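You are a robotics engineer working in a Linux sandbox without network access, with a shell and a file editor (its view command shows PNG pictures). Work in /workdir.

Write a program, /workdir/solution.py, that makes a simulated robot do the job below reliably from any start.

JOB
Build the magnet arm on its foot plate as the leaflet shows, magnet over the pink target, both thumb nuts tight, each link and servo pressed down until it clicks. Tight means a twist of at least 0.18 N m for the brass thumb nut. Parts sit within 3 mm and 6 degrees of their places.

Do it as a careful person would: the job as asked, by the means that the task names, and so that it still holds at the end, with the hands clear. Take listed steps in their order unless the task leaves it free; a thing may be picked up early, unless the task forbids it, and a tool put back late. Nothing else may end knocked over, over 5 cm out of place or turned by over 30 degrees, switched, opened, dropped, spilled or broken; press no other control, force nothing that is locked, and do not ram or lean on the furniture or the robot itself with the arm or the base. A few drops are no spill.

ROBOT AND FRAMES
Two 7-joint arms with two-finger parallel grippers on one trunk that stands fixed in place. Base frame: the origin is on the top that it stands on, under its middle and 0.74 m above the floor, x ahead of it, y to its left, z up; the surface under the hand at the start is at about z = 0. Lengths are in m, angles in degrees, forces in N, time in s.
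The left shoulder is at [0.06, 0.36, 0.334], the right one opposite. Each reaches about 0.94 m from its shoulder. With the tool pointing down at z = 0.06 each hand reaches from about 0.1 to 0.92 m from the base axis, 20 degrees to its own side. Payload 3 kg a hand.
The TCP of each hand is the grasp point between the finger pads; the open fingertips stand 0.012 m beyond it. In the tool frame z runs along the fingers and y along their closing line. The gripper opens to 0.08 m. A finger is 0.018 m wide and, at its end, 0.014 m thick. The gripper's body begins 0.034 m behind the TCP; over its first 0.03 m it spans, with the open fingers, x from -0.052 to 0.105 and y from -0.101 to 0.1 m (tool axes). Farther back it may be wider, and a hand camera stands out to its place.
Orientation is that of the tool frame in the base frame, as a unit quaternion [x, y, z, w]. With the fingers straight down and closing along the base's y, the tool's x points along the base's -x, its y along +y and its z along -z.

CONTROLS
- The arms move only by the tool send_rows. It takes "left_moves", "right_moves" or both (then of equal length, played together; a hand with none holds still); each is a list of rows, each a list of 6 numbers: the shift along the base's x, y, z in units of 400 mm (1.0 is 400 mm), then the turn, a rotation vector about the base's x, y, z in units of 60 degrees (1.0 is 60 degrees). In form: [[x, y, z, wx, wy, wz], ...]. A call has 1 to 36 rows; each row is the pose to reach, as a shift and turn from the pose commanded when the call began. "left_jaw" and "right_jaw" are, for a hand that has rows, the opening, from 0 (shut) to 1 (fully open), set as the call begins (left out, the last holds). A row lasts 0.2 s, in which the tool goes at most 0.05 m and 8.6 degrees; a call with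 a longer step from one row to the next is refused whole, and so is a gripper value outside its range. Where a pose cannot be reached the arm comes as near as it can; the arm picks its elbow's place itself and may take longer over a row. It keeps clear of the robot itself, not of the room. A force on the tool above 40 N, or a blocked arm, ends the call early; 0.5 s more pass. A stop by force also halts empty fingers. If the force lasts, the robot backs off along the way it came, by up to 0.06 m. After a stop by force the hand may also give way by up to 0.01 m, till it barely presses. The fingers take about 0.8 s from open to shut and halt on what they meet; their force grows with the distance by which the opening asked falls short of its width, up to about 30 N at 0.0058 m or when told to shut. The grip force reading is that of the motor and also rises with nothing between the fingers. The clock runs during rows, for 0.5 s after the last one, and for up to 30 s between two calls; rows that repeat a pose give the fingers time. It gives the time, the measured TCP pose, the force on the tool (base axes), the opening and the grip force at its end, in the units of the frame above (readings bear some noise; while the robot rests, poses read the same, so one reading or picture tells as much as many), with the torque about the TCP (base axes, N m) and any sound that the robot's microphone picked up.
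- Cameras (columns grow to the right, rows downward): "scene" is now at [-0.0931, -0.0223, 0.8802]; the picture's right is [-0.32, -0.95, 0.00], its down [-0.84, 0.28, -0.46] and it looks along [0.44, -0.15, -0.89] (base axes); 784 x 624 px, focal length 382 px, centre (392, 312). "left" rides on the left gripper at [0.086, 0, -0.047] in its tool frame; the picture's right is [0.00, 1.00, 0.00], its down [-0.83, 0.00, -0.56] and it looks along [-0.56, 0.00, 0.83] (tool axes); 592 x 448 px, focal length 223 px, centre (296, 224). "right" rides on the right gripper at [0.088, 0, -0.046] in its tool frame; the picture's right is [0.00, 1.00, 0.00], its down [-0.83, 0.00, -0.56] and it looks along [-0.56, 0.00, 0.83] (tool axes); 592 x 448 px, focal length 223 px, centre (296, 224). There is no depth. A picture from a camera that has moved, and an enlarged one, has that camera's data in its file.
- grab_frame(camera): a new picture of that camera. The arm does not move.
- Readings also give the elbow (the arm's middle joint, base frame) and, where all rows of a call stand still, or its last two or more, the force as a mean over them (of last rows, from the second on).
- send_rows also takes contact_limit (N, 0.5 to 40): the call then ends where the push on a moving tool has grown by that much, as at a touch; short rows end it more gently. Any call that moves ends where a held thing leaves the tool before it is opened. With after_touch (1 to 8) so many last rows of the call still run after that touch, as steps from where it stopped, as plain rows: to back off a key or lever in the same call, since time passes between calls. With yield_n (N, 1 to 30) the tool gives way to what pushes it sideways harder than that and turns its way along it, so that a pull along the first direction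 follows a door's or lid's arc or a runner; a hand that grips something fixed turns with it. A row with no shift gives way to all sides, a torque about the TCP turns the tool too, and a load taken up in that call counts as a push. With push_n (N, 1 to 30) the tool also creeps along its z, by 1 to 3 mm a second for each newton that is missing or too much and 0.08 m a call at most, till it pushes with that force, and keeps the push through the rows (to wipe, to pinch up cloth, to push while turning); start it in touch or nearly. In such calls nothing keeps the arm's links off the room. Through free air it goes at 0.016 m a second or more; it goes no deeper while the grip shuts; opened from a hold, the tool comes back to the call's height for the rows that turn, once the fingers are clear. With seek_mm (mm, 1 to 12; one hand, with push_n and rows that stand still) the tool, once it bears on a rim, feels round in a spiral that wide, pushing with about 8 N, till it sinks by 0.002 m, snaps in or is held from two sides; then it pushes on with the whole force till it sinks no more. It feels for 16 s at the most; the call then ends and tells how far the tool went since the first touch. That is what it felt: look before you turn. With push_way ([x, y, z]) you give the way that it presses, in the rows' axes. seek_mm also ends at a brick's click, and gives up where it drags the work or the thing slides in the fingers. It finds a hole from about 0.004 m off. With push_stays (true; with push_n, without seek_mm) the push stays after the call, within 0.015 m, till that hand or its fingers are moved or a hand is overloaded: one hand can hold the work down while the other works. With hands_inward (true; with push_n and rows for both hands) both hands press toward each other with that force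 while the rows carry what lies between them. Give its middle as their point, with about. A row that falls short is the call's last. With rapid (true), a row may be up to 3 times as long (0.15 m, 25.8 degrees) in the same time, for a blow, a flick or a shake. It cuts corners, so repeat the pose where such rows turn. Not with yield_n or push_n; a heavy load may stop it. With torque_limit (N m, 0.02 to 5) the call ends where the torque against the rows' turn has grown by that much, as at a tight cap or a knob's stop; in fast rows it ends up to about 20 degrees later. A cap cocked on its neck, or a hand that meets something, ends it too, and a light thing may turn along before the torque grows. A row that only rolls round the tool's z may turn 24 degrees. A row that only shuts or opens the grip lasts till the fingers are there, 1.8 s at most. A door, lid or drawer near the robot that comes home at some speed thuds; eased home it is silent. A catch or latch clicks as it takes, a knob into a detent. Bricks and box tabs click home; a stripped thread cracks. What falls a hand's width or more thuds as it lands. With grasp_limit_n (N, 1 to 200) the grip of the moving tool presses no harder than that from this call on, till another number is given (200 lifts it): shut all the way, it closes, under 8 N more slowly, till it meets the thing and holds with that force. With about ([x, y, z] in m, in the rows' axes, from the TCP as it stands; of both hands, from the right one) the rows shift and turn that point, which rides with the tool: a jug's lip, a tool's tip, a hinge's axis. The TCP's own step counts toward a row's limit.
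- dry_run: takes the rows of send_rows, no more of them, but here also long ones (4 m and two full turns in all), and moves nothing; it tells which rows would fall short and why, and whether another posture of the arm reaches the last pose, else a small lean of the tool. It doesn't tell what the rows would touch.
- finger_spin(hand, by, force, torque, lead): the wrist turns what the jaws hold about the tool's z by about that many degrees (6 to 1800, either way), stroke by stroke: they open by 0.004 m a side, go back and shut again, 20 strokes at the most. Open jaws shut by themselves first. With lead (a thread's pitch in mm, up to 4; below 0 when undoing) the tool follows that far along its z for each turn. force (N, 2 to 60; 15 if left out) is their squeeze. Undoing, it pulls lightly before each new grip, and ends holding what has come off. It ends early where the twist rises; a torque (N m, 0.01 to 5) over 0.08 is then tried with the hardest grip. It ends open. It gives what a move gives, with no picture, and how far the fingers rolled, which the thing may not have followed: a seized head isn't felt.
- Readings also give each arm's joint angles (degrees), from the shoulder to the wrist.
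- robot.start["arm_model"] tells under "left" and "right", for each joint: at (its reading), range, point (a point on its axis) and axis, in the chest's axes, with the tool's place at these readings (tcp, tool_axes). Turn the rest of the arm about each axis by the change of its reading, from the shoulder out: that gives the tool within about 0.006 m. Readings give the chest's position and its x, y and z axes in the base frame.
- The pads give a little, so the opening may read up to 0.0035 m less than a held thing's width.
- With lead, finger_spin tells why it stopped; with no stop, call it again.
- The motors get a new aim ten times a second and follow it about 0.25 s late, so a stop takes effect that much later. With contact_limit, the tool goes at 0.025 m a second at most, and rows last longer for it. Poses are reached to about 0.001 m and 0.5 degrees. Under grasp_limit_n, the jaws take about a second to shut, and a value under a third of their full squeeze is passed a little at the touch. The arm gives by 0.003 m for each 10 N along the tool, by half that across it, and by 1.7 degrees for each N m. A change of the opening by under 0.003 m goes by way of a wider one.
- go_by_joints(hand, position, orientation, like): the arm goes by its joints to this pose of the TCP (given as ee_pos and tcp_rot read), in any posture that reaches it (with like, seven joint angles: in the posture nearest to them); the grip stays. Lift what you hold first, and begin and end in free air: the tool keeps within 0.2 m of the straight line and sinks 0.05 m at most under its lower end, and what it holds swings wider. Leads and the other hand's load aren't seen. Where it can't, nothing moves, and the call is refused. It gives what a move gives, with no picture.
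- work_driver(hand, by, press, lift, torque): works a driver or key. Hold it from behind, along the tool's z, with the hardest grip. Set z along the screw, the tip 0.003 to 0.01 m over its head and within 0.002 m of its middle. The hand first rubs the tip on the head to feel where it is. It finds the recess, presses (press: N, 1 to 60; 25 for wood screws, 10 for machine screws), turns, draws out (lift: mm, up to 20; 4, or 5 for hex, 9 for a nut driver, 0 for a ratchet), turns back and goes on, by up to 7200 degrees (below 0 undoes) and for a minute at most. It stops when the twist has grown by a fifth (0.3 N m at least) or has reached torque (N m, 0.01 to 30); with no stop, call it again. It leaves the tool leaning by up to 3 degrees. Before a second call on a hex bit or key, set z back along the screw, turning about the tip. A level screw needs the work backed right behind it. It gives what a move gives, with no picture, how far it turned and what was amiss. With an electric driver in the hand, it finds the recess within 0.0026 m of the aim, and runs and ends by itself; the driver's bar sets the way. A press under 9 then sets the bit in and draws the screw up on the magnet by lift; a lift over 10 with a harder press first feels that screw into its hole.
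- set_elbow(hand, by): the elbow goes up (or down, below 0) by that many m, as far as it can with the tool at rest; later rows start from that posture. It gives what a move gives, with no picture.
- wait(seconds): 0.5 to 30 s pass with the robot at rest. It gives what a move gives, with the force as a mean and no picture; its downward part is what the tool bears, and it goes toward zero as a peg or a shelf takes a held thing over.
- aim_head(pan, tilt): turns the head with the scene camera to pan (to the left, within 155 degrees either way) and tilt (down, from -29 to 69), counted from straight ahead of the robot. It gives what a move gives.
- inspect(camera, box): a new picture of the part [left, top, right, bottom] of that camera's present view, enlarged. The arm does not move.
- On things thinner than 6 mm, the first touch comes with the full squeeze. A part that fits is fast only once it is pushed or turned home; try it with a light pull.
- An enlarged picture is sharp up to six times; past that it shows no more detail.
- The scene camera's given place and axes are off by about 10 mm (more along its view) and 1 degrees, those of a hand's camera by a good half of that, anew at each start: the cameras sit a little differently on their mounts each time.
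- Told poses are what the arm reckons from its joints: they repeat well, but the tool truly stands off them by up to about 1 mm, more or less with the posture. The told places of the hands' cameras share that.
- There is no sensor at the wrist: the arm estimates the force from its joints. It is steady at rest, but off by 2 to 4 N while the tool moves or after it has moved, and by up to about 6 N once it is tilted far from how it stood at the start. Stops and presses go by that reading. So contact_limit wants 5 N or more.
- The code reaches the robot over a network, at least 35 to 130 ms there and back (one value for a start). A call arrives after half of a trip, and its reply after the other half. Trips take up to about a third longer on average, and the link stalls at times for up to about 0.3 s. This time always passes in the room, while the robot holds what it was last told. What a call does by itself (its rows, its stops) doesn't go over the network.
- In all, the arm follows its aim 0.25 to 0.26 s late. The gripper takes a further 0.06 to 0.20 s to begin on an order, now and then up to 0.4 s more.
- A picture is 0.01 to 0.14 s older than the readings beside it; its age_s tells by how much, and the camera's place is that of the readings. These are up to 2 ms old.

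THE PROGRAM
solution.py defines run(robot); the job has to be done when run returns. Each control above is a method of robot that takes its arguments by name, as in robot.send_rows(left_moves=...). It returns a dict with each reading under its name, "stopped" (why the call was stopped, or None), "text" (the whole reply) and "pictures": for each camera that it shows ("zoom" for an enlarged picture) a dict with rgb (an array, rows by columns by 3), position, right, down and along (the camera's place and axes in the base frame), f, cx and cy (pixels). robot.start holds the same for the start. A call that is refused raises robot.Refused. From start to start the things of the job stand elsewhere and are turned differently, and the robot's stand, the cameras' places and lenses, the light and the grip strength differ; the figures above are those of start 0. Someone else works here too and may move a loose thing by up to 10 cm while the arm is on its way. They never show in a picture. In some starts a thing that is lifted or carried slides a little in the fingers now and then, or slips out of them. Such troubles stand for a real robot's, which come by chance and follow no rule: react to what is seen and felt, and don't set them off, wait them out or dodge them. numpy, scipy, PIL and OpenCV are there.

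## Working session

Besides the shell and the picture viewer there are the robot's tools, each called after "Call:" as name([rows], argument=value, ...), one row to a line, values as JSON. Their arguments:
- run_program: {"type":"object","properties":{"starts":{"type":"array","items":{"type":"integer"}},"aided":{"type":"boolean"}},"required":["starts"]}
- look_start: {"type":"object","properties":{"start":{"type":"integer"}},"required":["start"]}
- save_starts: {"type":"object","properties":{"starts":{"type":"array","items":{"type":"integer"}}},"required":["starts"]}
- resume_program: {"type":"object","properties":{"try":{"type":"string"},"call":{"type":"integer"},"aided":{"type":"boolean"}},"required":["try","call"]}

Start 0 reads:
clock: 0.0
left_ee_pos: [0.5466, -0.0364, 0.3536]
left_tcp_rot: [0.0, 1.0, 0.0, 0.001]
left_ft_force: [0.0, 0.0, 0.0]
left_wrist_torque: [0.0, 0.0, 0.0]
left_grip_width: 0.08
left_gripper_force: 0.1
left_joint angles: [35.9, 13.1, 3.6, 98.2, -1.0, 68.7, 39.8]
left_elbow: [0.1799, 0.267, 0.6231]
right_ee_pos: [0.3855, -0.5125, 0.3469]
right_tcp_rot: [-0.001, 1.0, 0.0, -0.001]
right_ft_force: [0.0, 0.0, 0.0]
right_wrist_torque: [0.0, 0.0, 0.0]
right_grip_width: 0.08
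right_gripper_force: 0.1
right_joint angles: [-25.2, -34.6, 0.1, 149.5, 0.0, 65.1, -25.2]
right_elbow: [-0.0409, -0.312, 0.641]
chest position: [-0.0001, 0.0001, 0.334]
chest axes: [[1.0, 0.0004, 0.0], [-0.0004, 1.0, 0.0], [0.0, 0.0, 1.0]]
head pan, tilt: [-18.4, 62.6]
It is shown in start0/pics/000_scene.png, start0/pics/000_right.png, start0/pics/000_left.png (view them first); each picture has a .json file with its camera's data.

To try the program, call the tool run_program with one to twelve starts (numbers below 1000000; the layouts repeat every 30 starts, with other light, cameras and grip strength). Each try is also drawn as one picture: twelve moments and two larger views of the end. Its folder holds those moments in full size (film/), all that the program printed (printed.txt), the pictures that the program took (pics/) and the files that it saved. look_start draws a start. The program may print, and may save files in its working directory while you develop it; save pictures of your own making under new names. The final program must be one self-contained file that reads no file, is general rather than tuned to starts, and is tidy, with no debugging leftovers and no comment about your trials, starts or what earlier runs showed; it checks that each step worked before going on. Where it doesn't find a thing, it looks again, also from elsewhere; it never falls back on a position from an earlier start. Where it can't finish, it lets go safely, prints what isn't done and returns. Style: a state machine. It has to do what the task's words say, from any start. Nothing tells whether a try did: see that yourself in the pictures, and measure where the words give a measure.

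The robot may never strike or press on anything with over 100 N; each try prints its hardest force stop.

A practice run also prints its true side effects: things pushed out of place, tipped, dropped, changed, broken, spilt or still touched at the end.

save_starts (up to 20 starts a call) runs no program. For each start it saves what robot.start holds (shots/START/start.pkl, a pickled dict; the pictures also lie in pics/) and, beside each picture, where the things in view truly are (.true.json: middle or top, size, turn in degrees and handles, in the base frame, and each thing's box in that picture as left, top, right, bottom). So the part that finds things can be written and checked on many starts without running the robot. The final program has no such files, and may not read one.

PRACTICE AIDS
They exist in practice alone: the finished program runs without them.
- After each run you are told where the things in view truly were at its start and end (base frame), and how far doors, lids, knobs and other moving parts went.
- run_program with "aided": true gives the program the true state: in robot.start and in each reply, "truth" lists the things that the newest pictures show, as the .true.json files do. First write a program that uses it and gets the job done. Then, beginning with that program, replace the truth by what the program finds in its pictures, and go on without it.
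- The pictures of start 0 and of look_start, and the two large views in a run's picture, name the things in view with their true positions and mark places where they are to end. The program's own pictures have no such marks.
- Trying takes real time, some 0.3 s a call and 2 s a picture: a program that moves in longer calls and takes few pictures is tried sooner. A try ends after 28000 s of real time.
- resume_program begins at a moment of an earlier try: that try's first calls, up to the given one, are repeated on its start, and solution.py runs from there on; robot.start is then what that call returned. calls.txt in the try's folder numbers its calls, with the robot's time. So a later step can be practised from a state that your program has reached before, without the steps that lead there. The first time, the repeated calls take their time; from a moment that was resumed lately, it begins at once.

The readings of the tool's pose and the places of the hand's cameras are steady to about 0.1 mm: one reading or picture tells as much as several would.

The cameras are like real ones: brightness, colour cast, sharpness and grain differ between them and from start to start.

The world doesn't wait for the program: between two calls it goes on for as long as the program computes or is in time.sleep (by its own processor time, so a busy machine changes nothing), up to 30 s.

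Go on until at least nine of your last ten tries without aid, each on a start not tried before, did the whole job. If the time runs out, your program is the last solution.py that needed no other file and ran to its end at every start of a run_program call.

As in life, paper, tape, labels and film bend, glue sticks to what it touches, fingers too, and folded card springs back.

```bash
cd /workdir; ls -laR . | head -50; cat start0/pics/*.json; nproc; free -g; python3 -V
```

```text
.:
total 16
drwxr-xr-x  4 agent agent 4096 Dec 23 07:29 .
drwxr-xr-x 22 root  root  4096 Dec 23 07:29 ..
drwxr-xr-x  2 agent agent 4096 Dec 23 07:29 pics
drwxr-xr-x  3 agent agent 4096 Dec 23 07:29 start0

./pics:
total 8
drwxr-xr-x 2 agent agent 4096 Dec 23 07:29 .
drwxr-xr-x 4 agent agent 4096 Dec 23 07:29 ..

./start0:
total 12
drwxr-xr-x 3 agent agent 4096 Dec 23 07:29 .
drwxr-xr-x 4 agent agent 4096 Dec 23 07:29 ..
drwxr-xr-x 2 agent agent 4096 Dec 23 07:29 pics

./start0/pics:
total 1320
drwxr-xr-x 2 agent agent   4096 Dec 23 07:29 .
drwxr-xr-x 3 agent agent   4096 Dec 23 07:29 ..
-rw-r--r-- 1 agent agent    195 Jan  1  1970 000_left.json
-rw-r--r-- 1 agent agent 348750 Jan  1  1970 000_left.png
-rw-r--r-- 1 agent agent    195 Jan  1  1970 000_right.json
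-rw-r--r-- 1 agent agent 356848 Jan  1  1970 000_right.png
-rw-r--r-- 1 agent agent    200 Jan  1  1970 000_scene.json
-rw-r--r-- 1 agent agent 615754 Jan  1  1970 000_scene.png
{"position": [0.4615, -0.0352, 0.4009], "right": [-0.0016, 1.0, 0.001], "down": [0.8269, 0.0008, 0.5624], "along": [0.5624, 0.0018, -0.8269], "f": 222.9, "cx": 296.0, "cy": 224.0, "age_s": 0.048}{"position": [0.2979, -0.5126, 0.3934], "right": [-0.0022, 1.0, 0.0009], "down": [0.8283, 0.0013, 0.5603], "along": [0.5603, 0.002, -0.8283], "f": 222.9, "cx": 296.0, "cy": 224.0, "age_s": 0.028}{"position": [-0.0931, -0.0223, 0.8802], "right": [-0.3157, -0.9489, 0.0], "down": [-0.8426, 0.2804, -0.4598], "along": [0.4363, -0.1452, -0.888], "f": 381.6, "cx": 392.0, "cy": 312.0, "age_s": 0.045}2
               total        used        free      shared  buff/cache   available
Mem:               3           0           3           0           0           3
Swap:              0           0           0
Python 3.13.15
```

View /workdir/start0/pics/000_scene.png

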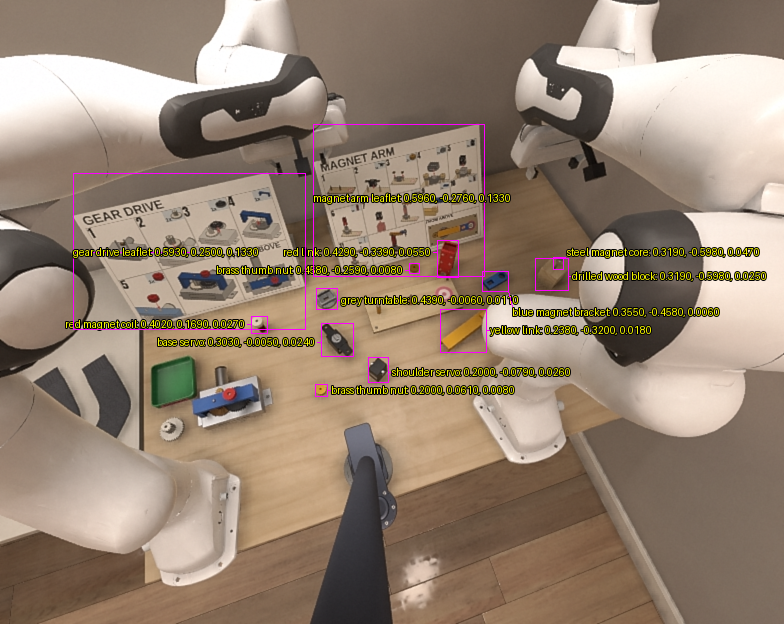

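View /workdir/start0/pics/000_right.png

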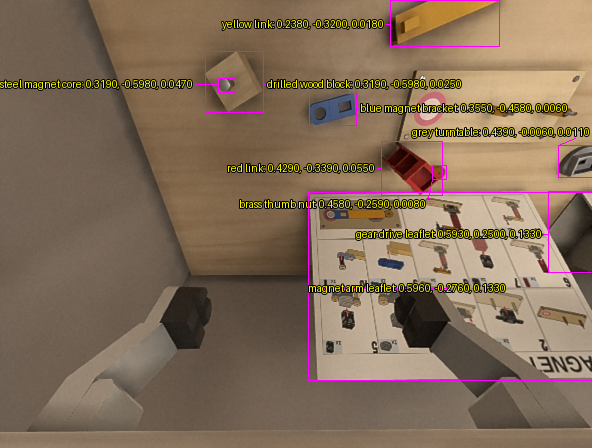

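View /workdir/start0/pics/000_left.png

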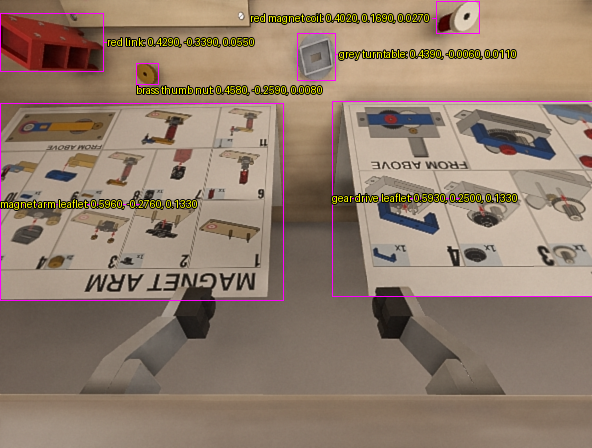

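Call:
save_starts(starts=[0,1,2,3,4,5,6,7,8,9,10,11,12,13,14,15,16,17,18,19])

```text
shots/0: start.pkl, pics/000_scene.true.json, pics/000_right.true.json, pics/000_left.true.json
shots/1: start.pkl, pics/000_scene.true.json, pics/000_right.true.json, pics/000_left.true.json
shots/2: start.pkl, pics/000_scene.true.json, pics/000_right.true.json, pics/000_left.true.json
shots/3: start.pkl, pics/000_scene.true.json, pics/000_right.true.json, pics/000_left.true.json
shots/4: start.pkl, pics/000_scene.true.json, pics/000_right.true.json, pics/000_left.true.json
shots/5: start.pkl, pics/000_scene.true.json, pics/000_right.true.json, pics/000_left.true.json
shots/6: start.pkl, pics/000_scene.true.json, pics/000_right.true.json, pics/000_left.true.json
shots/7: start.pkl, pics/000_scene.true.json, pics/000_right.true.json, pics/000_left.true.json
shots/8: start.pkl, pics/000_scene.true.json, pics/000_right.true.json, pics/000_left.true.json
shots/9: start.pkl, pics/000_scene.true.json, pics/000_right.true.json, pics/000_left.true.json
shots/10: start.pkl, pics/000_scene.true.json, pics/000_right.true.json, pics/000_left.true.json
shots/11: start.pkl, pics/000_scene.true.json, pics/000_right.true.json, pics/000_left.true.json
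shots/12: start.pkl, pics/000_scene.true.json, pics/000_right.true.json, pics/000_left.true.json
shots/13: start.pkl, pics/000_scene.true.json, pics/000_right.true.json, pics/000_left.true.json
shots/14: start.pkl, pics/000_scene.true.json, pics/000_right.true.json, pics/000_left.true.json
shots/15: start.pkl, pics/000_scene.true.json, pics/000_right.true.json, pics/000_left.true.json
shots/16: start.pkl, pics/000_scene.true.json, pics/000_right.true.json, pics/000_left.true.json
shots/17: start.pkl, pics/000_scene.true.json, pics/000_right.true.json, pics/000_left.true.json
shots/18: start.pkl, pics/000_scene.true.json, pics/000_right.true.json, pics/000_left.true.json
shots/19: start.pkl, pics/000_scene.true.json, pics/000_right.true.json, pics/000_left.true.json
```

```bash
cd /workdir; ls -R shots | head -30; cat shots/0/pics/*scene.true.json; python3 -c "
import pickle
d=pickle.load(open('shots/0/start.pkl','rb'))
for k,v in d.items():
    if k=='pictures':
        for c,p in v.items(): print(c,{a:(b if a!='rgb' else b.shape) for a,b in p.items()})
    else: print(k,repr(v))
"; pip list 2>/dev/null
```

```text
shots:
0
1
10
11
12
13
14
15
16
17
18
19
2
3
4
5
6
7
8
9

shots/0:
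pics
start.pkl

shots/0/pics:
000_left.json
000_left.png
000_left.true.json
{"time_s": 0.0, "things": [{"name": "base servo", "centre": [0.303, -0.005, 0.024], "size": [0.104, 0.032, 0.047], "yaw": -155.0, "tilt": 0, "foot_top_z": [0.0, 0.047], "box": [321, 323, 353, 356]}, {"name": "red magnet coil", "centre": [0.402, 0.169, 0.027], "size": [0.027, 0.027, 0.053], "yaw": -78.0, "tilt": 0, "foot_top_z": [0.0, 0.053], "box": [251, 316, 267, 333]}, {"name": "steel magnet core", "centre": [0.319, -0.598, 0.047], "size": [0.013, 0.015, 0.086], "yaw": 117.0, "tilt": 0, "foot_top_z": [0.004, 0.09], "box": [553, 257, 563, 269]}, {"name": "brass thumb nut", "centre": [0.458, -0.259, 0.008], "size": [0.026, 0.026, 0.016], "yaw": -107.0, "tilt": 0, "foot_top_z": [0.0, 0.016], "box": [409, 263, 419, 273]}, {"name": "brass thumb nut", "centre": [0.2, 0.061, 0.008], "size": [0.026, 0.026, 0.016], "yaw": -145.0, "tilt": 0, "foot_top_z": [0.0, 0.016], "box": [315, 384, 327, 396]}, {"name": "grey turntable", "centre": [0.439, -0.006, 0.011], "size": [0.055, 0.055, 0.021], "yaw": -75.0, "tilt": 0, "foot_top_z": [0.0, 0.021], "box": [316, 288, 337, 309]}, {"name": "shoulder servo", "centre": [0.2, -0.079, 0.026], "size": [0.036, 0.037, 0.052], "yaw": 124.0, "tilt": 0, "foot_top_z": [0.0, 0.052], "box": [368, 357, 388, 382]}, {"name": "red link", "centre": [0.429, -0.339, 0.055], "size": [0.036, 0.035, 0.109], "yaw": -128.0, "tilt": 0, "foot_top_z": [0.0, 0.109], "box": [437, 240, 458, 277]}, {"name": "yellow link", "centre": [0.238, -0.32, 0.018], "size": [0.142, 0.029, 0.036], "yaw": -70.0, "tilt": 0, "foot_top_z": [0.0, 0.036], "box": [440, 309, 486, 352]}, {"name": "blue magnet bracket", "centre": [0.355, -0.458, 0.006], "size": [0.069, 0.03, 0.012], "yaw": -76.0, "tilt": 0, "foot_top_z":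 [0.0, 0.012], "box": [482, 271, 508, 291]}, {"name": "drilled wood block", "centre": [0.319, -0.598, 0.025], "size": [0.05, 0.05, 0.05], "yaw": -63.0, "tilt": 0, "foot_top_z": [0.0, 0.05], "box": [535, 258, 568, 290]}, {"name": "magnet arm leaflet", "centre": [0.596, -0.276, 0.133], "size": [0.42, 0.193, 0.265], "yaw": -89.0, "tilt": 0, "foot_top_z": [0.0, 0.265], "box": [313, 124, 484, 276]}, {"name": "gear drive leaflet", "centre": [0.593, 0.25, 0.133], "size": [0.42, 0.193, 0.265], "yaw": -90.0, "tilt": 0, "foot_top_z": [0.0, 0.265], "box": [73, 173, 305, 329]}]}stopped None
text 'clock: 0.0\nleft_ee_pos: [0.5466, -0.0364, 0.3536]\nleft_tcp_rot: [0.0, 1.0, 0.0, 0.001]\nleft_ft_force: [0.0, 0.0, 0.0]\nleft_wrist_torque: [0.0, 0.0, 0.0]\nleft_grip_width: 0.08\nleft_gripper_force: 0.1\nleft_joint angles: [35.9, 13.1, 3.6, 98.2, -1.0, 68.7, 39.8]\nleft_elbow: [0.1799, 0.267, 0.6231]\nright_ee_pos: [0.3855, -0.5125, 0.3469]\nright_tcp_rot: [-0.001, 1.0, 0.0, -0.001]\nright_ft_force: [0.0, 0.0, 0.0]\nright_wrist_torque: [0.0, 0.0, 0.0]\nright_grip_width: 0.08\nright_gripper_force: 0.1\nright_joint angles: [-25.2, -34.6, 0.1, 149.5, 0.0, 65.1, -25.2]\nright_elbow: [-0.0409, -0.312, 0.641]\nchest position: [-0.0001, 0.0001, 0.334]\nchest axes: [[1.0, 0.0004, 0.0], [-0.0004, 1.0, 0.0], [0.0, 0.0, 1.0]]\nhead pan, tilt: [-18.4, 62.6]'
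clock 0.0
left_ee_pos [0.5466, -0.0364, 0.3536]
left_tcp_rot [0.0, 1.0, 0.0, 0.001]
left_ft_force [0.0, 0.0, 0.0]
left_wrist_torque [0.0, 0.0, 0.0]
left_grip_width 0.08
left_gripper_force 0.1
left_joint angles [35.9, 13.1, 3.6, 98.2, -1.0, 68.7, 39.8]
left_elbow [0.1799, 0.267, 0.6231]
right_ee_pos [0.3855, -0.5125, 0.3469]
right_tcp_rot [-0.001, 1.0, 0.0, -0.001]
right_ft_force [0.0, 0.0, 0.0]
right_wrist_torque [0.0, 0.0, 0.0]
right_grip_width 0.08
right_gripper_force 0.1
right_joint angles [-25.2, -34.6, 0.1, 149.5, 0.0, 65.1, -25.2]
right_elbow [-0.0409, -0.312, 0.641]
chest position [-0.0001, 0.0001, 0.334]
chest axes [[1.0, 0.0004, 0.0], [-0.0004, 1.0, 0.0], [0.0, 0.0, 1.0]]
head pan, tilt [-18.4, 62.6]
scene {'position': array([-0.0931, -0.0223,  0.8802]), 'right': array([-0.3157, -0.9489,  0.    ]), 'down': array([-0.8426,  0.2804, -0.4598]), 'along': array([ 0.4363, -0.1452, -0.888 ]), 'f': 381.6, 'cx': 392.0, 'cy': 312.0, 'age_s': 0.045, 'rgb': (624, 784, 3)}
right {'position': array([ 0.2979, -0.5126,  0.3934]), 'right': array([-2.2e-03,  1.0e+00,  9.0e-04]), 'down': array([0.8283, 0.0013, 0.5603]), 'along': array([ 0.5603,  0.002 , -0.8283]), 'f': 222.9, 'cx': 296.0, 'cy': 224.0, 'age_s': 0.028, 'rgb': (448, 592, 3)}
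left {'position': array([ 0.4615, -0.0352,  0.4009]), 'right': array([-0.0016,  1.    ,  0.001 ]), 'down': array([8.269e-01, 8.000e-04, 5.624e-01]), 'along': array([ 0.5624,  0.0018, -0.8269]), 'f': 222.9, 'cx': 296.0, 'cy': 224.0, 'age_s': 0.048, 'rgb': (448, 592, 3)}
arm_model {'left': {'at': [35.9, 13.08, 3.63, 98.24, -0.97, 68.65, 39.79], 'range': [[-164.0, 164.0], [-99.0, 99.0], [-164.0, 164.0], [6.0, 174.0], [-164.0, 164.0], [-33.0, 179.0], [-209.0, 119.0]], 'point': [[0.06, 0.36, 0.0], [0.06, 0.36, 0.0], [0.118, 0.3181, 0.3078], [0.1799, 0.2668, 0.2892], [0.4787, 0.0198, 0.2266], [0.4787, 0.0198, 0.2266], [0.5465, -0.0365, 0.1197]], 'axis': [[0.0, 0.0, -1.0], [0.5863, 0.8101, 0.0], [-0.1834, 0.1327, -0.974], [0.6352, 0.7723, -0.0143], [-0.7163, 0.5959, 0.3632], [0.64, 0.7684, 0.0014], [-0.0016, -0.0005, 1.0]], 'slides': [False, False, False, False, False, False, False], 'tcp': [0.5467, -0.0364, 0.0197], 'tool_axes': [[-1.0, 0.0, -0.0016], [0.0, 1.0, 0.0005], [0.0016, 0.0005, -1.0]]}, 'right': {'at': [-25.23, -34.61, 0.1, 149.52, 0.03, 65.13, -25.19], 'range': [[-164.0, 164.0], [-99.0, 99.0], [-164.0, 164.0], [6.0, 174.0], [-164.0, 164.0], [-33.0, 179.0], [-209.0, 119.0]], 'point': [[0.06, -0.36, 0.0], [0.06, -0.36, 0.0], [-0.1023, -0.2835, 0.2601], [-0.0409, -0.3123, 0.307], [0.3058, -0.4751, 0.22], [0.3058, -0.4751, 0.22], [0.3854, -0.5125, 0.113]], 'axis': [[0.0, 0.0, 1.0], [0.4262, 0.9046, 0.0], [-0.5138, 0.242, 0.8231], [0.4249, 0.9053, -0.001], [0.8208, -0.3857, -0.4213], [0.4251, 0.9052, -0.0005], [-0.001, -0.0001, -1.0]], 'slides': [False, False, False, False, False, False, False], 'tcp': [0.3853, -0.5125, 0.013], 'tool_axes': [[-1.0, -0.0006, 0.001], [-0.0006, 1.0, -0.0001], [-0.001, -0.0001, -1.0]]}}
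```

```bash
cd /workdir; python3 -c "
import json,glob
for s in range(20):
    T={}
    for c in ['scene','left','right']:
        for t in json.load(open(f'shots/{s}/pics/000_{c}.true.json'))['things']:
            T[(t['name'],tuple(t['centre']))]=t
    print('start',s)
    for k,t in sorted(T.items()):
        print('   ',t['name'],t['centre'],t['size'],t['yaw'],t['tilt'], {a:b for a,b in t.items() if a not in ('name','centre','size','yaw','tilt','box','foot_top_z')} or '')
" | head -120; python3 -c "
import cv2,scipy,numpy,PIL;print(cv2.__version__,scipy.__version__,numpy.__version__,PIL.__version__)
import importlib
for m in ['matplotlib','torch','sklearn','skimage','numba','mujoco','trimesh']:
    try: importlib.import_module(m); print(m,'ok')
    except Exception as e: print(m,'no')
"; which gcc g++ cc
```

```text
start 0
    base servo [0.303, -0.005, 0.024] [0.104, 0.032, 0.047] -155.0 0 
    blue magnet bracket [0.355, -0.458, 0.006] [0.069, 0.03, 0.012] -76.0 0 
    brass thumb nut [0.2, 0.061, 0.008] [0.026, 0.026, 0.016] -145.0 0 
    brass thumb nut [0.458, -0.259, 0.008] [0.026, 0.026, 0.016] -107.0 0 
    drilled wood block [0.319, -0.598, 0.025] [0.05, 0.05, 0.05] -63.0 0 
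    gear drive leaflet [0.593, 0.25, 0.133] [0.42, 0.193, 0.265] -90.0 0 
    grey turntable [0.439, -0.006, 0.011] [0.055, 0.055, 0.021] -75.0 0 
    magnet arm leaflet [0.596, -0.276, 0.133] [0.42, 0.193, 0.265] -89.0 0 
    red link [0.429, -0.339, 0.055] [0.036, 0.035, 0.109] -128.0 0 
    red magnet coil [0.402, 0.169, 0.027] [0.027, 0.027, 0.053] -78.0 0 
    shoulder servo [0.2, -0.079, 0.026] [0.036, 0.037, 0.052] 124.0 0 
    steel magnet core [0.319, -0.598, 0.047] [0.013, 0.015, 0.086] 117.0 0 
    yellow link [0.238, -0.32, 0.018] [0.142, 0.029, 0.036] -70.0 0 
start 1
    base servo [0.326, 0.236, 0.024] [0.104, 0.032, 0.047] -16.0 0 
    blue magnet bracket [0.163, -0.239, 0.006] [0.069, 0.03, 0.012] 103.0 0 
    brass thumb nut [0.202, -0.093, 0.008] [0.026, 0.026, 0.016] 5.0 0 
    brass thumb nut [0.368, -0.236, 0.008] [0.026, 0.026, 0.016] -162.0 0 
    drilled wood block [0.391, -0.334, 0.025] [0.05, 0.05, 0.05] -70.0 0 
    elbow servo [0.451, 0.031, 0.021] [0.03, 0.031, 0.042] 93.0 0 
    gear drive leaflet [0.593, 0.45, 0.133] [0.42, 0.193, 0.265] -90.0 0 
    grey turntable [0.233, 0.043, 0.011] [0.055, 0.055, 0.021] 137.0 0 
    magnet arm leaflet [0.598, -0.045, 0.133] [0.42, 0.193, 0.265] -88.0 0 
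    red link [0.185, -0.035, 0.055] [0.036, 0.035, 0.109] -157.0 0 
    red magnet coil [0.303, 0.356, 0.027] [0.027, 0.027, 0.053] -148.0 0 
    shoulder servo [0.136, 0.219, 0.026] [0.036, 0.037, 0.052] -124.0 0 
    steel magnet core [0.391, -0.334, 0.047] [0.013, 0.015, 0.086] 110.0 0 
    yellow link [0.255, -0.205, 0.018] [0.142, 0.029, 0.036] -101.0 0 
start 2
    base servo [0.361, 0.178, 0.024] [0.104, 0.032, 0.047] 109.0 0 
    blue magnet bracket [0.305, -0.211, 0.006] [0.069, 0.03, 0.012] -8.0 0 
    brass thumb nut [0.166, 0.04, 0.008] [0.026, 0.026, 0.016] -12.0 0 
    brass thumb nut [0.263, 0.046, 0.008] [0.026, 0.026, 0.016] 85.0 0 
    drilled wood block [0.334, -0.369, 0.025] [0.05, 0.05, 0.05] -79.0 0 
    elbow servo [0.19, -0.303, 0.021] [0.03, 0.031, 0.042] -114.0 0 
    gear drive leaflet [0.593, 0.45, 0.133] [0.42, 0.193, 0.265] -90.0 0 
    grey turntable [0.33, 0.287, 0.011] [0.055, 0.055, 0.021] 115.0 0 
    magnet arm leaflet [0.61, -0.048, 0.133] [0.42, 0.193, 0.265] -91.0 0 
    red link [0.249, -0.02, 0.055] [0.036, 0.035, 0.109] 25.0 0 
    red magnet coil [0.229, 0.292, 0.027] [0.027, 0.027, 0.053] 76.0 0 
    shoulder servo [0.239, 0.219, 0.026] [0.036, 0.037, 0.052] -46.0 0 
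    steel magnet core [0.334, -0.369, 0.047] [0.013, 0.015, 0.086] 101.0 0 
    yellow link [0.434, -0.079, 0.018] [0.142, 0.029, 0.036] -82.0 0 
start 3
    base servo [0.433, 0.021, 0.024] [0.104, 0.032, 0.047] -102.0 0 
    blue magnet bracket [0.438, -0.288, 0.006] [0.069, 0.03, 0.012] -177.0 0 
    brass thumb nut [0.245, 0.124, 0.008] [0.026, 0.026, 0.016] -5.0 0 
    brass thumb nut [0.272, -0.016, 0.008] [0.026, 0.026, 0.016] 23.0 0 
    elbow servo [0.347, -0.196, 0.021] [0.03, 0.031, 0.042] -21.0 0 
    grey turntable [0.265, -0.156, 0.011] [0.055, 0.055, 0.021] -70.0 0 
    magnet arm leaflet [0.587, -0.008, 0.133] [0.42, 0.193, 0.265] -86.0 0 
    red link [0.29, -0.311, 0.055] [0.036, 0.035, 0.109] -151.0 0 
    red magnet coil [0.355, 0.286, 0.027] [0.027, 0.027, 0.053] -167.0 0 
    shoulder servo [0.178, 0.069, 0.026] [0.036, 0.037, 0.052] 122.0 0 
    steel magnet core [0.181, -0.16, 0.047] [0.013, 0.015, 0.086] 102.0 0 
    yellow link [0.123, 0.174, 0.018] [0.142, 0.029, 0.036] 11.0 0 
start 4
    base servo [0.201, -0.054, 0.024] [0.104, 0.032, 0.047] 175.0 0 
    blue magnet bracket [0.342, -0.226, 0.006] [0.069, 0.03, 0.012] -57.0 0 
    brass thumb nut [0.282, 0.097, 0.008] [0.026, 0.026, 0.016] -160.0 0 
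    brass thumb nut [0.299, 0.337, 0.008] [0.026, 0.026, 0.016] -76.0 0 
    drilled wood block [0.357, -0.356, 0.025] [0.05, 0.05, 0.05] -95.0 0 
    grey turntable [0.179, 0.068, 0.011] [0.055, 0.055, 0.021] -21.0 0 
    magnet arm leaflet [0.602, -0.051, 0.133] [0.42, 0.193, 0.265] -92.0 0 
    red link [0.431, -0.279, 0.055] [0.036, 0.035, 0.109] -5.0 0 
    red magnet coil [0.454, -0.069, 0.027] [0.027, 0.027, 0.053] 119.0 0 
    shoulder servo [0.435, 0.145, 0.026] [0.036, 0.037, 0.052] -92.0 0 
    steel magnet core [0.357, -0.356, 0.047] [0.013, 0.015, 0.086] 85.0 0 
    yellow link [0.21, -0.136, 0.018] [0.142, 0.029, 0.036] 18.0 0 
start 5
    base servo [0.25, 0.196, 0.024] [0.104, 0.032, 0.047] 179.0 0 
    blue magnet bracket [0.468, -0.507, 0.006] [0.069, 0.03, 0.012] -122.0 0 
    brass thumb nut [0.155, 0.052, 0.008] [0.026, 0.026, 0.016] -72.0 0 
    brass thumb nut [0.393, 0.115, 0.008] [0.026, 0.026, 0.016] -30.0 0 
    drilled wood block [0.338, -0.409, 0.025] [0.05, 0.05, 0.05] -84.0 0 
    elbow servo [0.471, -0.078, 0.021] [0.03, 0.031, 0.042] 90.0 0 
    gear drive leaflet [0.593, 0.35, 0.133] [0.42, 0.193, 0.265] -90.0 0 
    grey turntable [0.359, 0.032, 0.011] [0.055, 0.055, 0.021] 141.0 0 
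    magnet arm leaflet [0.609, -0.092, 0.133] [0.42, 0.193, 0.265] -89.0 0 
    red link [0.399, -0.302, 0.055] [0.036, 0.035, 0.109] 129.0 0 
    red magnet coil [0.071, 0.207, 0.027] [0.027, 0.027, 0.053] 175.0 0 
    shoulder servo [0.274, 0.056, 0.026] [0.036, 0.037, 0.052] 138.0 0 
    steel magnet core [0.338, -0.409, 0.047] [0.013, 0.015, 0.086] 96.0 0 
    yellow link [0.155, -0.183, 0.018] [0.142, 0.029, 0.036] -29.0 0 
start 6
    base servo [0.234, -0.031, 0.024] [0.104, 0.032, 0.047] 173.0 0 
    blue magnet bracket [0.082, -0.201, 0.006] [0.069, 0.03, 0.012] -49.0 0 
    brass thumb nut [0.259, -0.19, 0.008] [0.026, 0.026, 0.016] -113.0 0 
    brass thumb nut [0.454, 0.079, 0.008] [0.026, 0.026, 0.016] -87.0 0 
    drilled wood block [0.352, -0.286, 0.025] [0.05, 0.05, 0.05] -91.0 0 
    elbow servo [0.279, -0.299, 0.021] [0.03, 0.031, 0.042] -135.0 0 
    grey turntable [0.354, 0.164, 0.011] [0.055, 0.055, 0.021] 27.0 0 
    magnet arm leaflet [0.605, -0.004, 0.133] [0.42, 0.193, 0.265] -88.0 0 
    red magnet coil [0.2, 0.212, 0.027] [0.027, 0.027, 0.053] 178.0 0 
    shoulder servo [0.404, 0.269, 0.026] [0.036, 0.037, 0.052] -132.0 0 
    steel magnet core [0.352, -0.286, 0.047] [0.013, 0.015, 0.086] 89.0 0 
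    yellow link [0.452, -0.075, 0.018] [0.142, 0.029, 0.036] 101.0 0 
start 7
    base servo [0.451, 0.029, 0.024] [0.104, 0.032, 0.047] -107.0 0 
    blue magnet bracket [0.168, -0.143, 0.006] [0.069, 0.03, 0.012] -154.0 0 
    brass thumb nut [0.248, 0.196, 0.008] [0.026, 0.026, 0.016] 152.0 0 
    brass thumb nut [0.314, -0.186, 0.008] [0.026, 0.026, 0.016] -153.0 0 
    drilled wood block [0.385, -0.294, 0.025] [0.05, 0.05, 0.05] -74.0 0 
    elbow servo [0.463, -0.086, 0.021] [0.03, 0.031, 0.042] 112.0 0 
    grey turntable [0.223, 0.076, 0.011] [0.055, 0.055, 0.021] -136.0 0 
    magnet arm leaflet [0.609, -0.008, 0.133] [0.42, 0.193, 0.265] -87.0 0 
    red link [0.444, -0.198, 0.055] [0.036, 0.035, 0.109] 82.0 0 
    red magnet coil [0.308, 0.235, 0.027] [0.027, 0.027, 0.053] -18.0 0 
    shoulder servo [0.127, 0.031, 0.026] [0.036, 0.037, 0.052] 23.0 0 
    steel magnet core [0.385, -0.294, 0.047] [0.013, 0.015, 0.086] 106.0 0 
    yellow link [0.166, -0.065, 0.018] [0.142, 0.029, 0.036] -15.0 0 
start 8
    base servo [0.162, -0.043, 0.024] [0.104, 0.032, 0.047] -122.0 0 
    blue magnet bracket [0.448, -0.147, 0.006] [0.069, 0.03, 0.012] 79.0 0 
    brass thumb nut [0.228, 0.131, 0.008] [0.026, 0.026, 0.016] 146.0 0 
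    brass thumb nut [0.228, 0.206, 0.008] [0.026, 0.026, 0.016] 152.0 0 
    drilled wood block [0.213, -0.3, 0.025] [0.05, 0.05, 0.05] -116.0 0 
    elbow servo [0.311, -0.199, 0.021] [0.03, 0.031, 0.042] -180.0 0 
    gear drive leaflet [0.593, 0.45, 0.133] [0.42, 0.193, 0.265] -90.0 0 
4.12.0 1.16.1 2.3.5 12.3.0
matplotlib no
torch no
sklearn no
skimage no
numba no
mujoco ok
trimesh noTraceback (most recent call last):
  File "<string>", line 10, in <module>
    print('   ',t['name'],t['centre'],t['size'],t['yaw'],t['tilt'], {a:b for a,b in t.items() if a not in ('name','centre','size','yaw','tilt','box','foot_top_z')} or '')
    ~~~~~^^^^^^^^^^^^^^^^^^^^^^^^^^^^^^^^^^^^^^^^^^^^^^^^^^^^^^^^^^^^^^^^^^^^^^^^^^^^^^^^^^^^^^^^^^^^^^^^^^^^^^^^^^^^^^^^^^^^^^^^^^^^^^^^^^^^^^^^^^^^^^^^^^^^^^^^^^^^^^^^^
BrokenPipeError: [Errno 32] Broken pipe
which: no gcc in (/usr/local/sbin:/usr/local/bin:/usr/sbin:/usr/bin:/sbin:/bin)
which: no g++ in (/usr/local/sbin:/usr/local/bin:/usr/sbin:/usr/bin:/sbin:/bin)
which: no cc in (/usr/local/sbin:/usr/local/bin:/usr/sbin:/usr/bin:/sbin:/bin)
```

```bash
cd /workdir; python3 -c "
from PIL import Image
ims=[Image.open(f'shots/{s}/pics/000_scene.png').convert('RGB') for s in range(6)]
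W,H=ims[0].size
o=Image.new('RGB',(W*3,H*2))
for i,m in enumerate(ims): o.paste(m,((i%3)*W,(i//3)*H))
o.save('/tmp/m.png')
"
```

```text
(no output)
```

View /tmp/m.png

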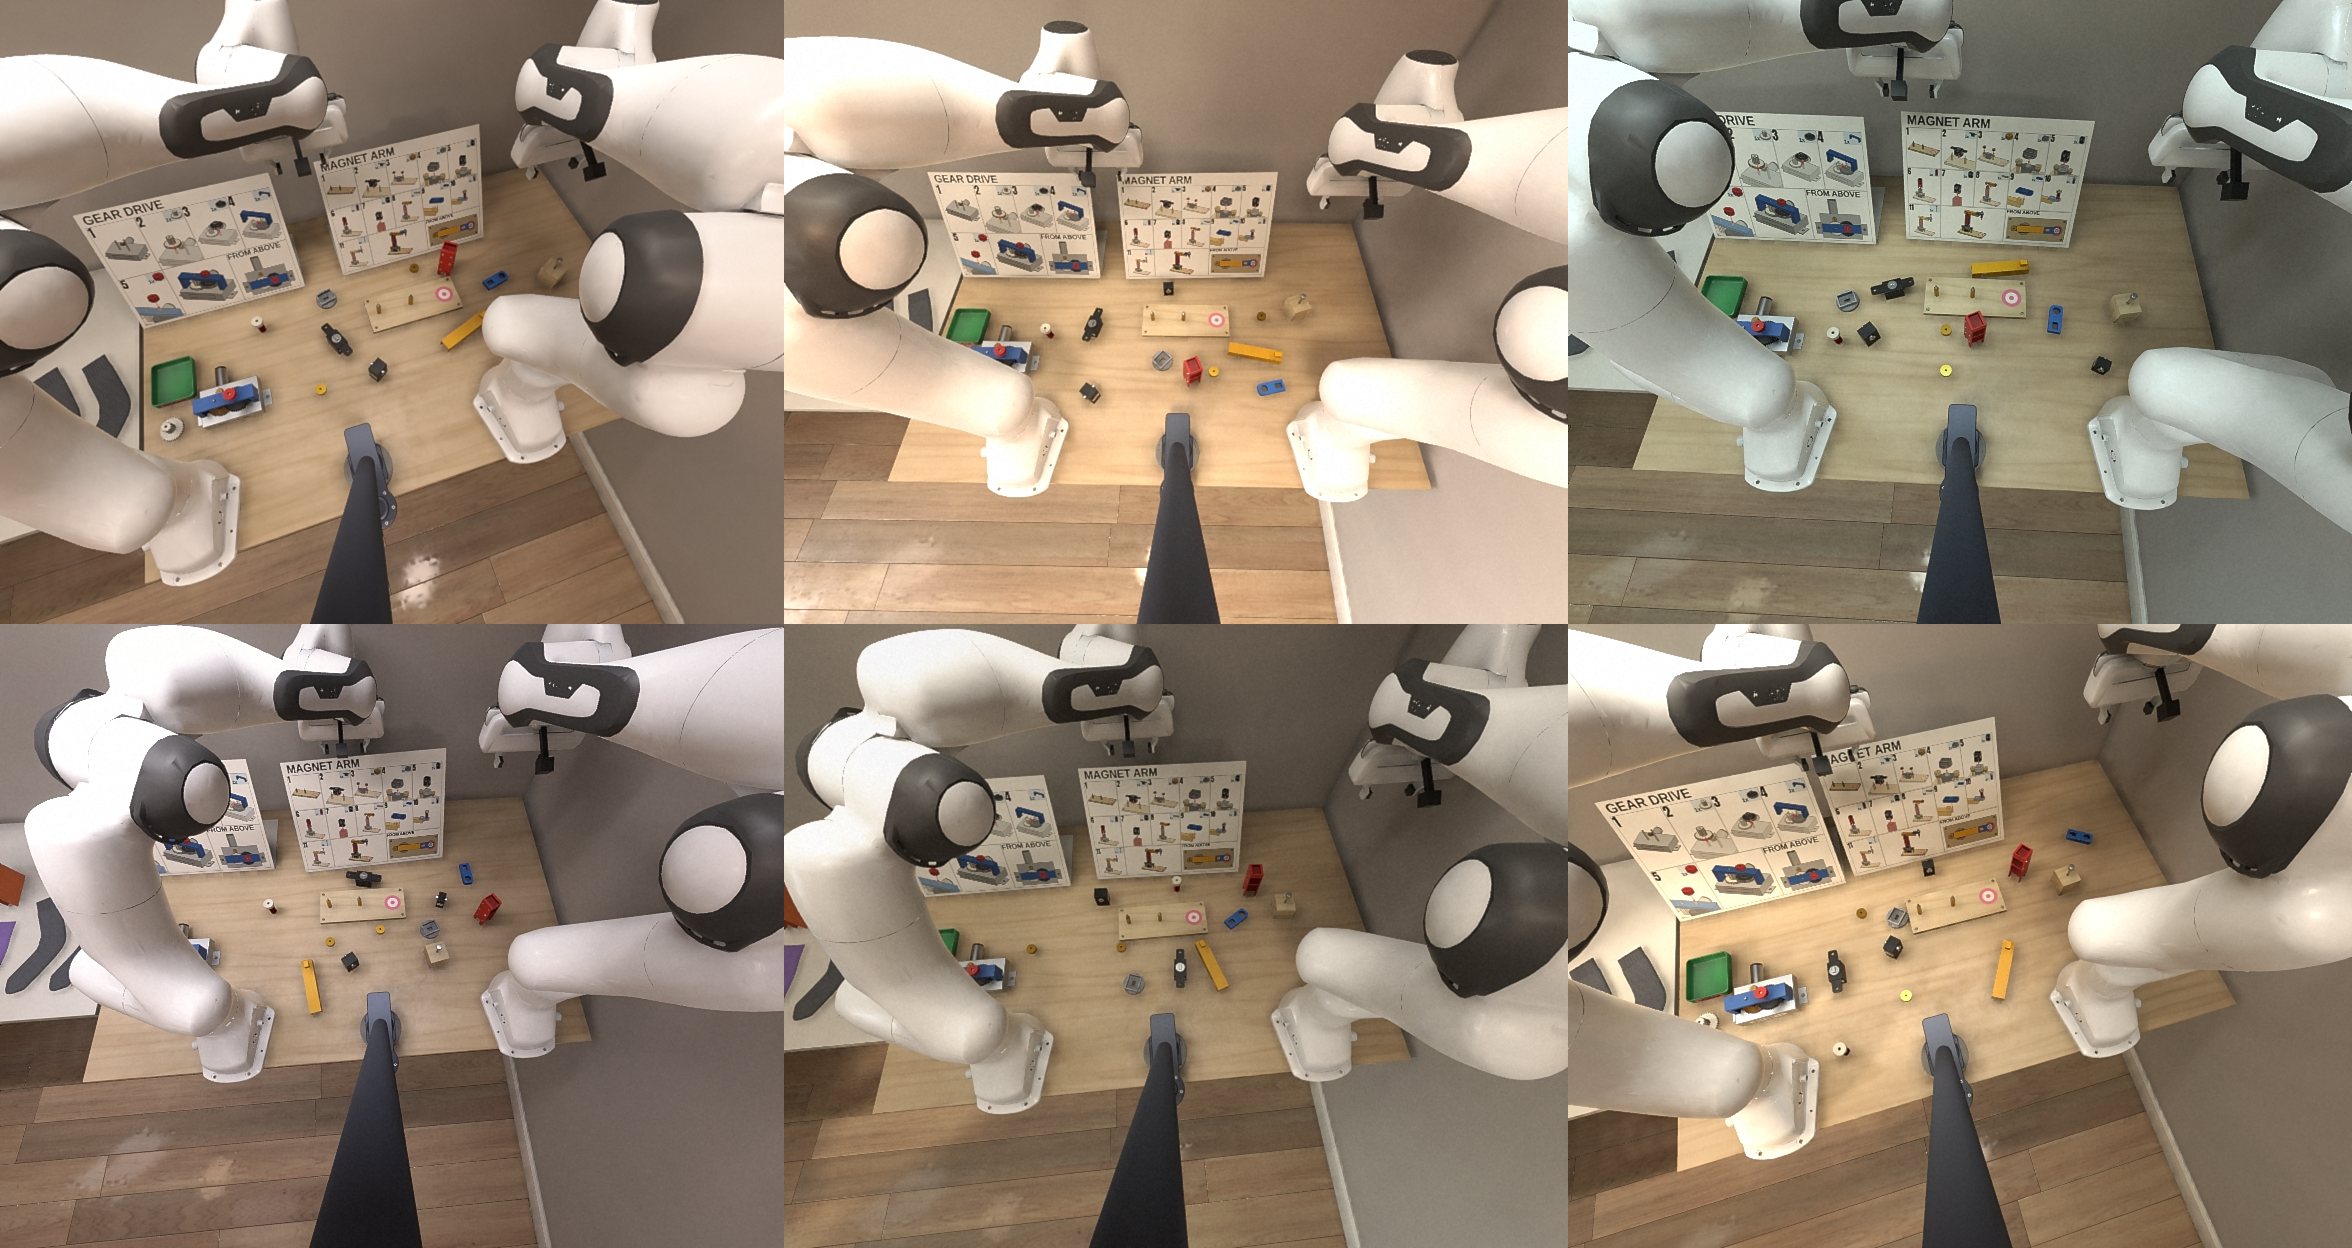

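```bash
cd /workdir; cat > solution.py <<'EOF'
import numpy as np, pickle
def run(robot):
    print(robot.start.get('truth'))
    r=robot.inspect(camera='scene', box=[275,115,455,255])
    print(r['text']); print({k:(v if k!='rgb' else v.shape) for k,v in r['pictures']['zoom'].items()}); print(r.keys())
    for x in (280,360):
        for y in (130,185):
            r=robot.inspect(camera='scene', box=[x,y,x+90,y+65])
    r=robot.inspect(camera='scene', box=[310,240,440,340])
    r=robot.inspect(camera='scene', box=[400,230,530,350])
    r=robot.grab_frame(camera='left'); print(r['text'])
    r=robot.wait(seconds=0.5); print(r['text']); print(r.keys())
    r=robot.send_rows(left_moves=[[0,0,0.02,0,0,0]]); print(r['text']); print({k:v for k,v in r.items() if k not in('pictures','text','truth')}); print(r['pictures'].keys())
    r=robot.dry_run(left_moves=[[0,0,0.02,0,0,0],[2,0,0,0,0,0]]); print(r['text']); print(r.keys())
    print([a for a in dir(robot) if not a.startswith('_')])
EOF
```

```text
(no output)
```

Call:
run_program(starts=[3], aided=true)

```text
start 3: the program ran to its end; ended at 4 s after 11 calls; force stops 0; side effects: none; picture: runs/002_start3/film.png
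truly, at the start (base frame, m): base servo middle [0.433, 0.021, 0.024], turned -102.0 degrees; red magnet coil middle [0.355, 0.286, 0.027], turned -167.0 degrees; steel magnet core middle [0.181, -0.16, 0.047], turned 102.0 degrees; brass thumb nut middle [0.245, 0.124, 0.008], turned -5.0 degrees; brass thumb nut middle [0.272, -0.016, 0.008], turned 23.0 degrees; grey turntable middle [0.265, -0.156, 0.011], turned -70.0 degrees; shoulder servo middle [0.178, 0.069, 0.026], turned 122.0 degrees; red link middle [0.29, -0.311, 0.055], turned -151.0 degrees; elbow servo middle [0.347, -0.196, 0.021], turned -21.0 degrees; yellow link middle [0.123, 0.174, 0.018], turned 11.0 degrees; blue magnet bracket middle [0.438, -0.288, 0.006], turned -177.0 degrees; magnet arm leaflet middle [0.587, -0.008, 0.133], turned -86.0 degrees
truly, at the end (base frame, m): base servo middle [0.433, 0.021, 0.024], turned -102.0 degrees; red magnet coil middle [0.355, 0.286, 0.027], turned -167.0 degrees; steel magnet core middle [0.181, -0.16, 0.047], turned 102.0 degrees; brass thumb nut middle [0.245, 0.124, 0.008], turned -5.0 degrees; brass thumb nut middle [0.272, -0.016, 0.008], turned 23.0 degrees; grey turntable middle [0.265, -0.156, 0.011], turned -70.0 degrees; shoulder servo middle [0.178, 0.069, 0.026], turned 122.0 degrees; red link middle [0.29, -0.311, 0.055], turned -151.0 degrees; elbow servo middle [0.347, -0.196, 0.021], turned -21.0 degrees; yellow link middle [0.123, 0.174, 0.018], turned 11.0 degrees; blue magnet bracket middle [0.438, -0.288, 0.006], turned -177.0 degrees; magnet arm leaflet middle [0.587, -0.008, 0.133], turned -86.0 degrees

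chest axes: [[1.0, 0.0, 0.0], [0.0, 1.0, 0.0], [0.0, 0.0, 1.0]]
head pan, tilt: [-4.1, 67.8]
dict_keys(['stopped', 'text', 'clock', 'left_ee_pos', 'left_tcp_rot', 'left_ft_force', 'left_mean force', 'left_wrist_torque', 'left_grip_width', 'left_gripper_force', 'left_joint angles', 'left_elbow', 'right_ee_pos', 'right_tcp_rot', 'right_ft_force', 'right_mean force', 'right_wrist_torque', 'right_grip_width', 'right_gripper_force', 'right_joint angles', 'right_elbow', 'chest position', 'chest axes', 'head pan, tilt', 'truth', 'pictures'])
clock: 3.4
left_ee_pos: [0.6706, 0.0444, 0.2735]
left_tcp_rot: [-0.001, 1.0, 0.0, 0.0]
left_ft_force: [-1.5, -0.5, 0.8]
left_wrist_torque: [-0.04, -0.04, -0.14]
left_grip_width: 0.0801
left_gripper_force: 0.0
left_joint angles: [24.3, 27.4, 3.7, 89.0, -1.9, 63.7, 28.5]
left_elbow: [0.2571, 0.2653, 0.5769]
right_ee_pos: [0.4984, -0.3401, 0.3543]
right_tcp_rot: [0.0, 1.0, 0.0, 0.0]
right_ft_force: [0.0, -0.2, -0.1]
right_wrist_torque: [0.05, -0.03, 0.05]
right_grip_width: 0.0801
right_gripper_force: 0.0
right_joint angles: [2.5, -19.8, 0.1, 136.4, 0.0, 63.4, 2.6]
right_elbow: [0.0298, -0.3612, 0.6589]
left joints allow a turn about the tool's z of: [250.0, -100.0]
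chest position: [0.0001, -0.0002, 0.3341]
chest axes: [[1.0, 0.0, 0.0], [0.0, 1.0, 0.0], [0.0, 0.0, 1.0]]
head pan, tilt: [-4.1, 67.8]
{'stopped': None, 'clock': 3.4, 'left_ee_pos': [0.6706, 0.0444, 0.2735], 'left_tcp_rot': [-0.001, 1.0, 0.0, 0.0], 'left_ft_force': [-1.5, -0.5, 0.8], 'left_wrist_torque': [-0.04, -0.04, -0.14], 'left_grip_width': 0.0801, 'left_gripper_force': 0.0, 'left_joint angles': [24.3, 27.4, 3.7, 89.0, -1.9, 63.7, 28.5], 'left_elbow': [0.2571, 0.2653, 0.5769], 'right_ee_pos': [0.4984, -0.3401, 0.3543], 'right_tcp_rot': [0.0, 1.0, 0.0, 0.0], 'right_ft_force': [0.0, -0.2, -0.1], 'right_wrist_torque': [0.05, -0.03, 0.05], 'right_grip_width': 0.0801, 'right_gripper_force': 0.0, 'right_joint angles': [2.5, -19.8, 0.1, 136.4, 0.0, 63.4, 2.6], 'right_elbow': [0.0298, -0.3612, 0.6589], "left joints allow a turn about the tool's z of": [250.0, -100.0], 'chest position': [0.0001, -0.0002, 0.3341], 'chest axes': [[1.0, 0.0, 0.0], [0.0, 1.0, 0.0], [0.0, 0.0, 1.0]], 'head pan, tilt': [-4.1, 67.8]}
dict_keys([])
left hand would fall short: row 2 (row 2: the arm is stretched; short by 0.685 m and 0.0 degrees; no clear posture reaches the last pose from here)
dict_keys(['stopped', 'text', 'left hand would fall short', 'truth', 'pictures'])
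['Refused', 'start']
```

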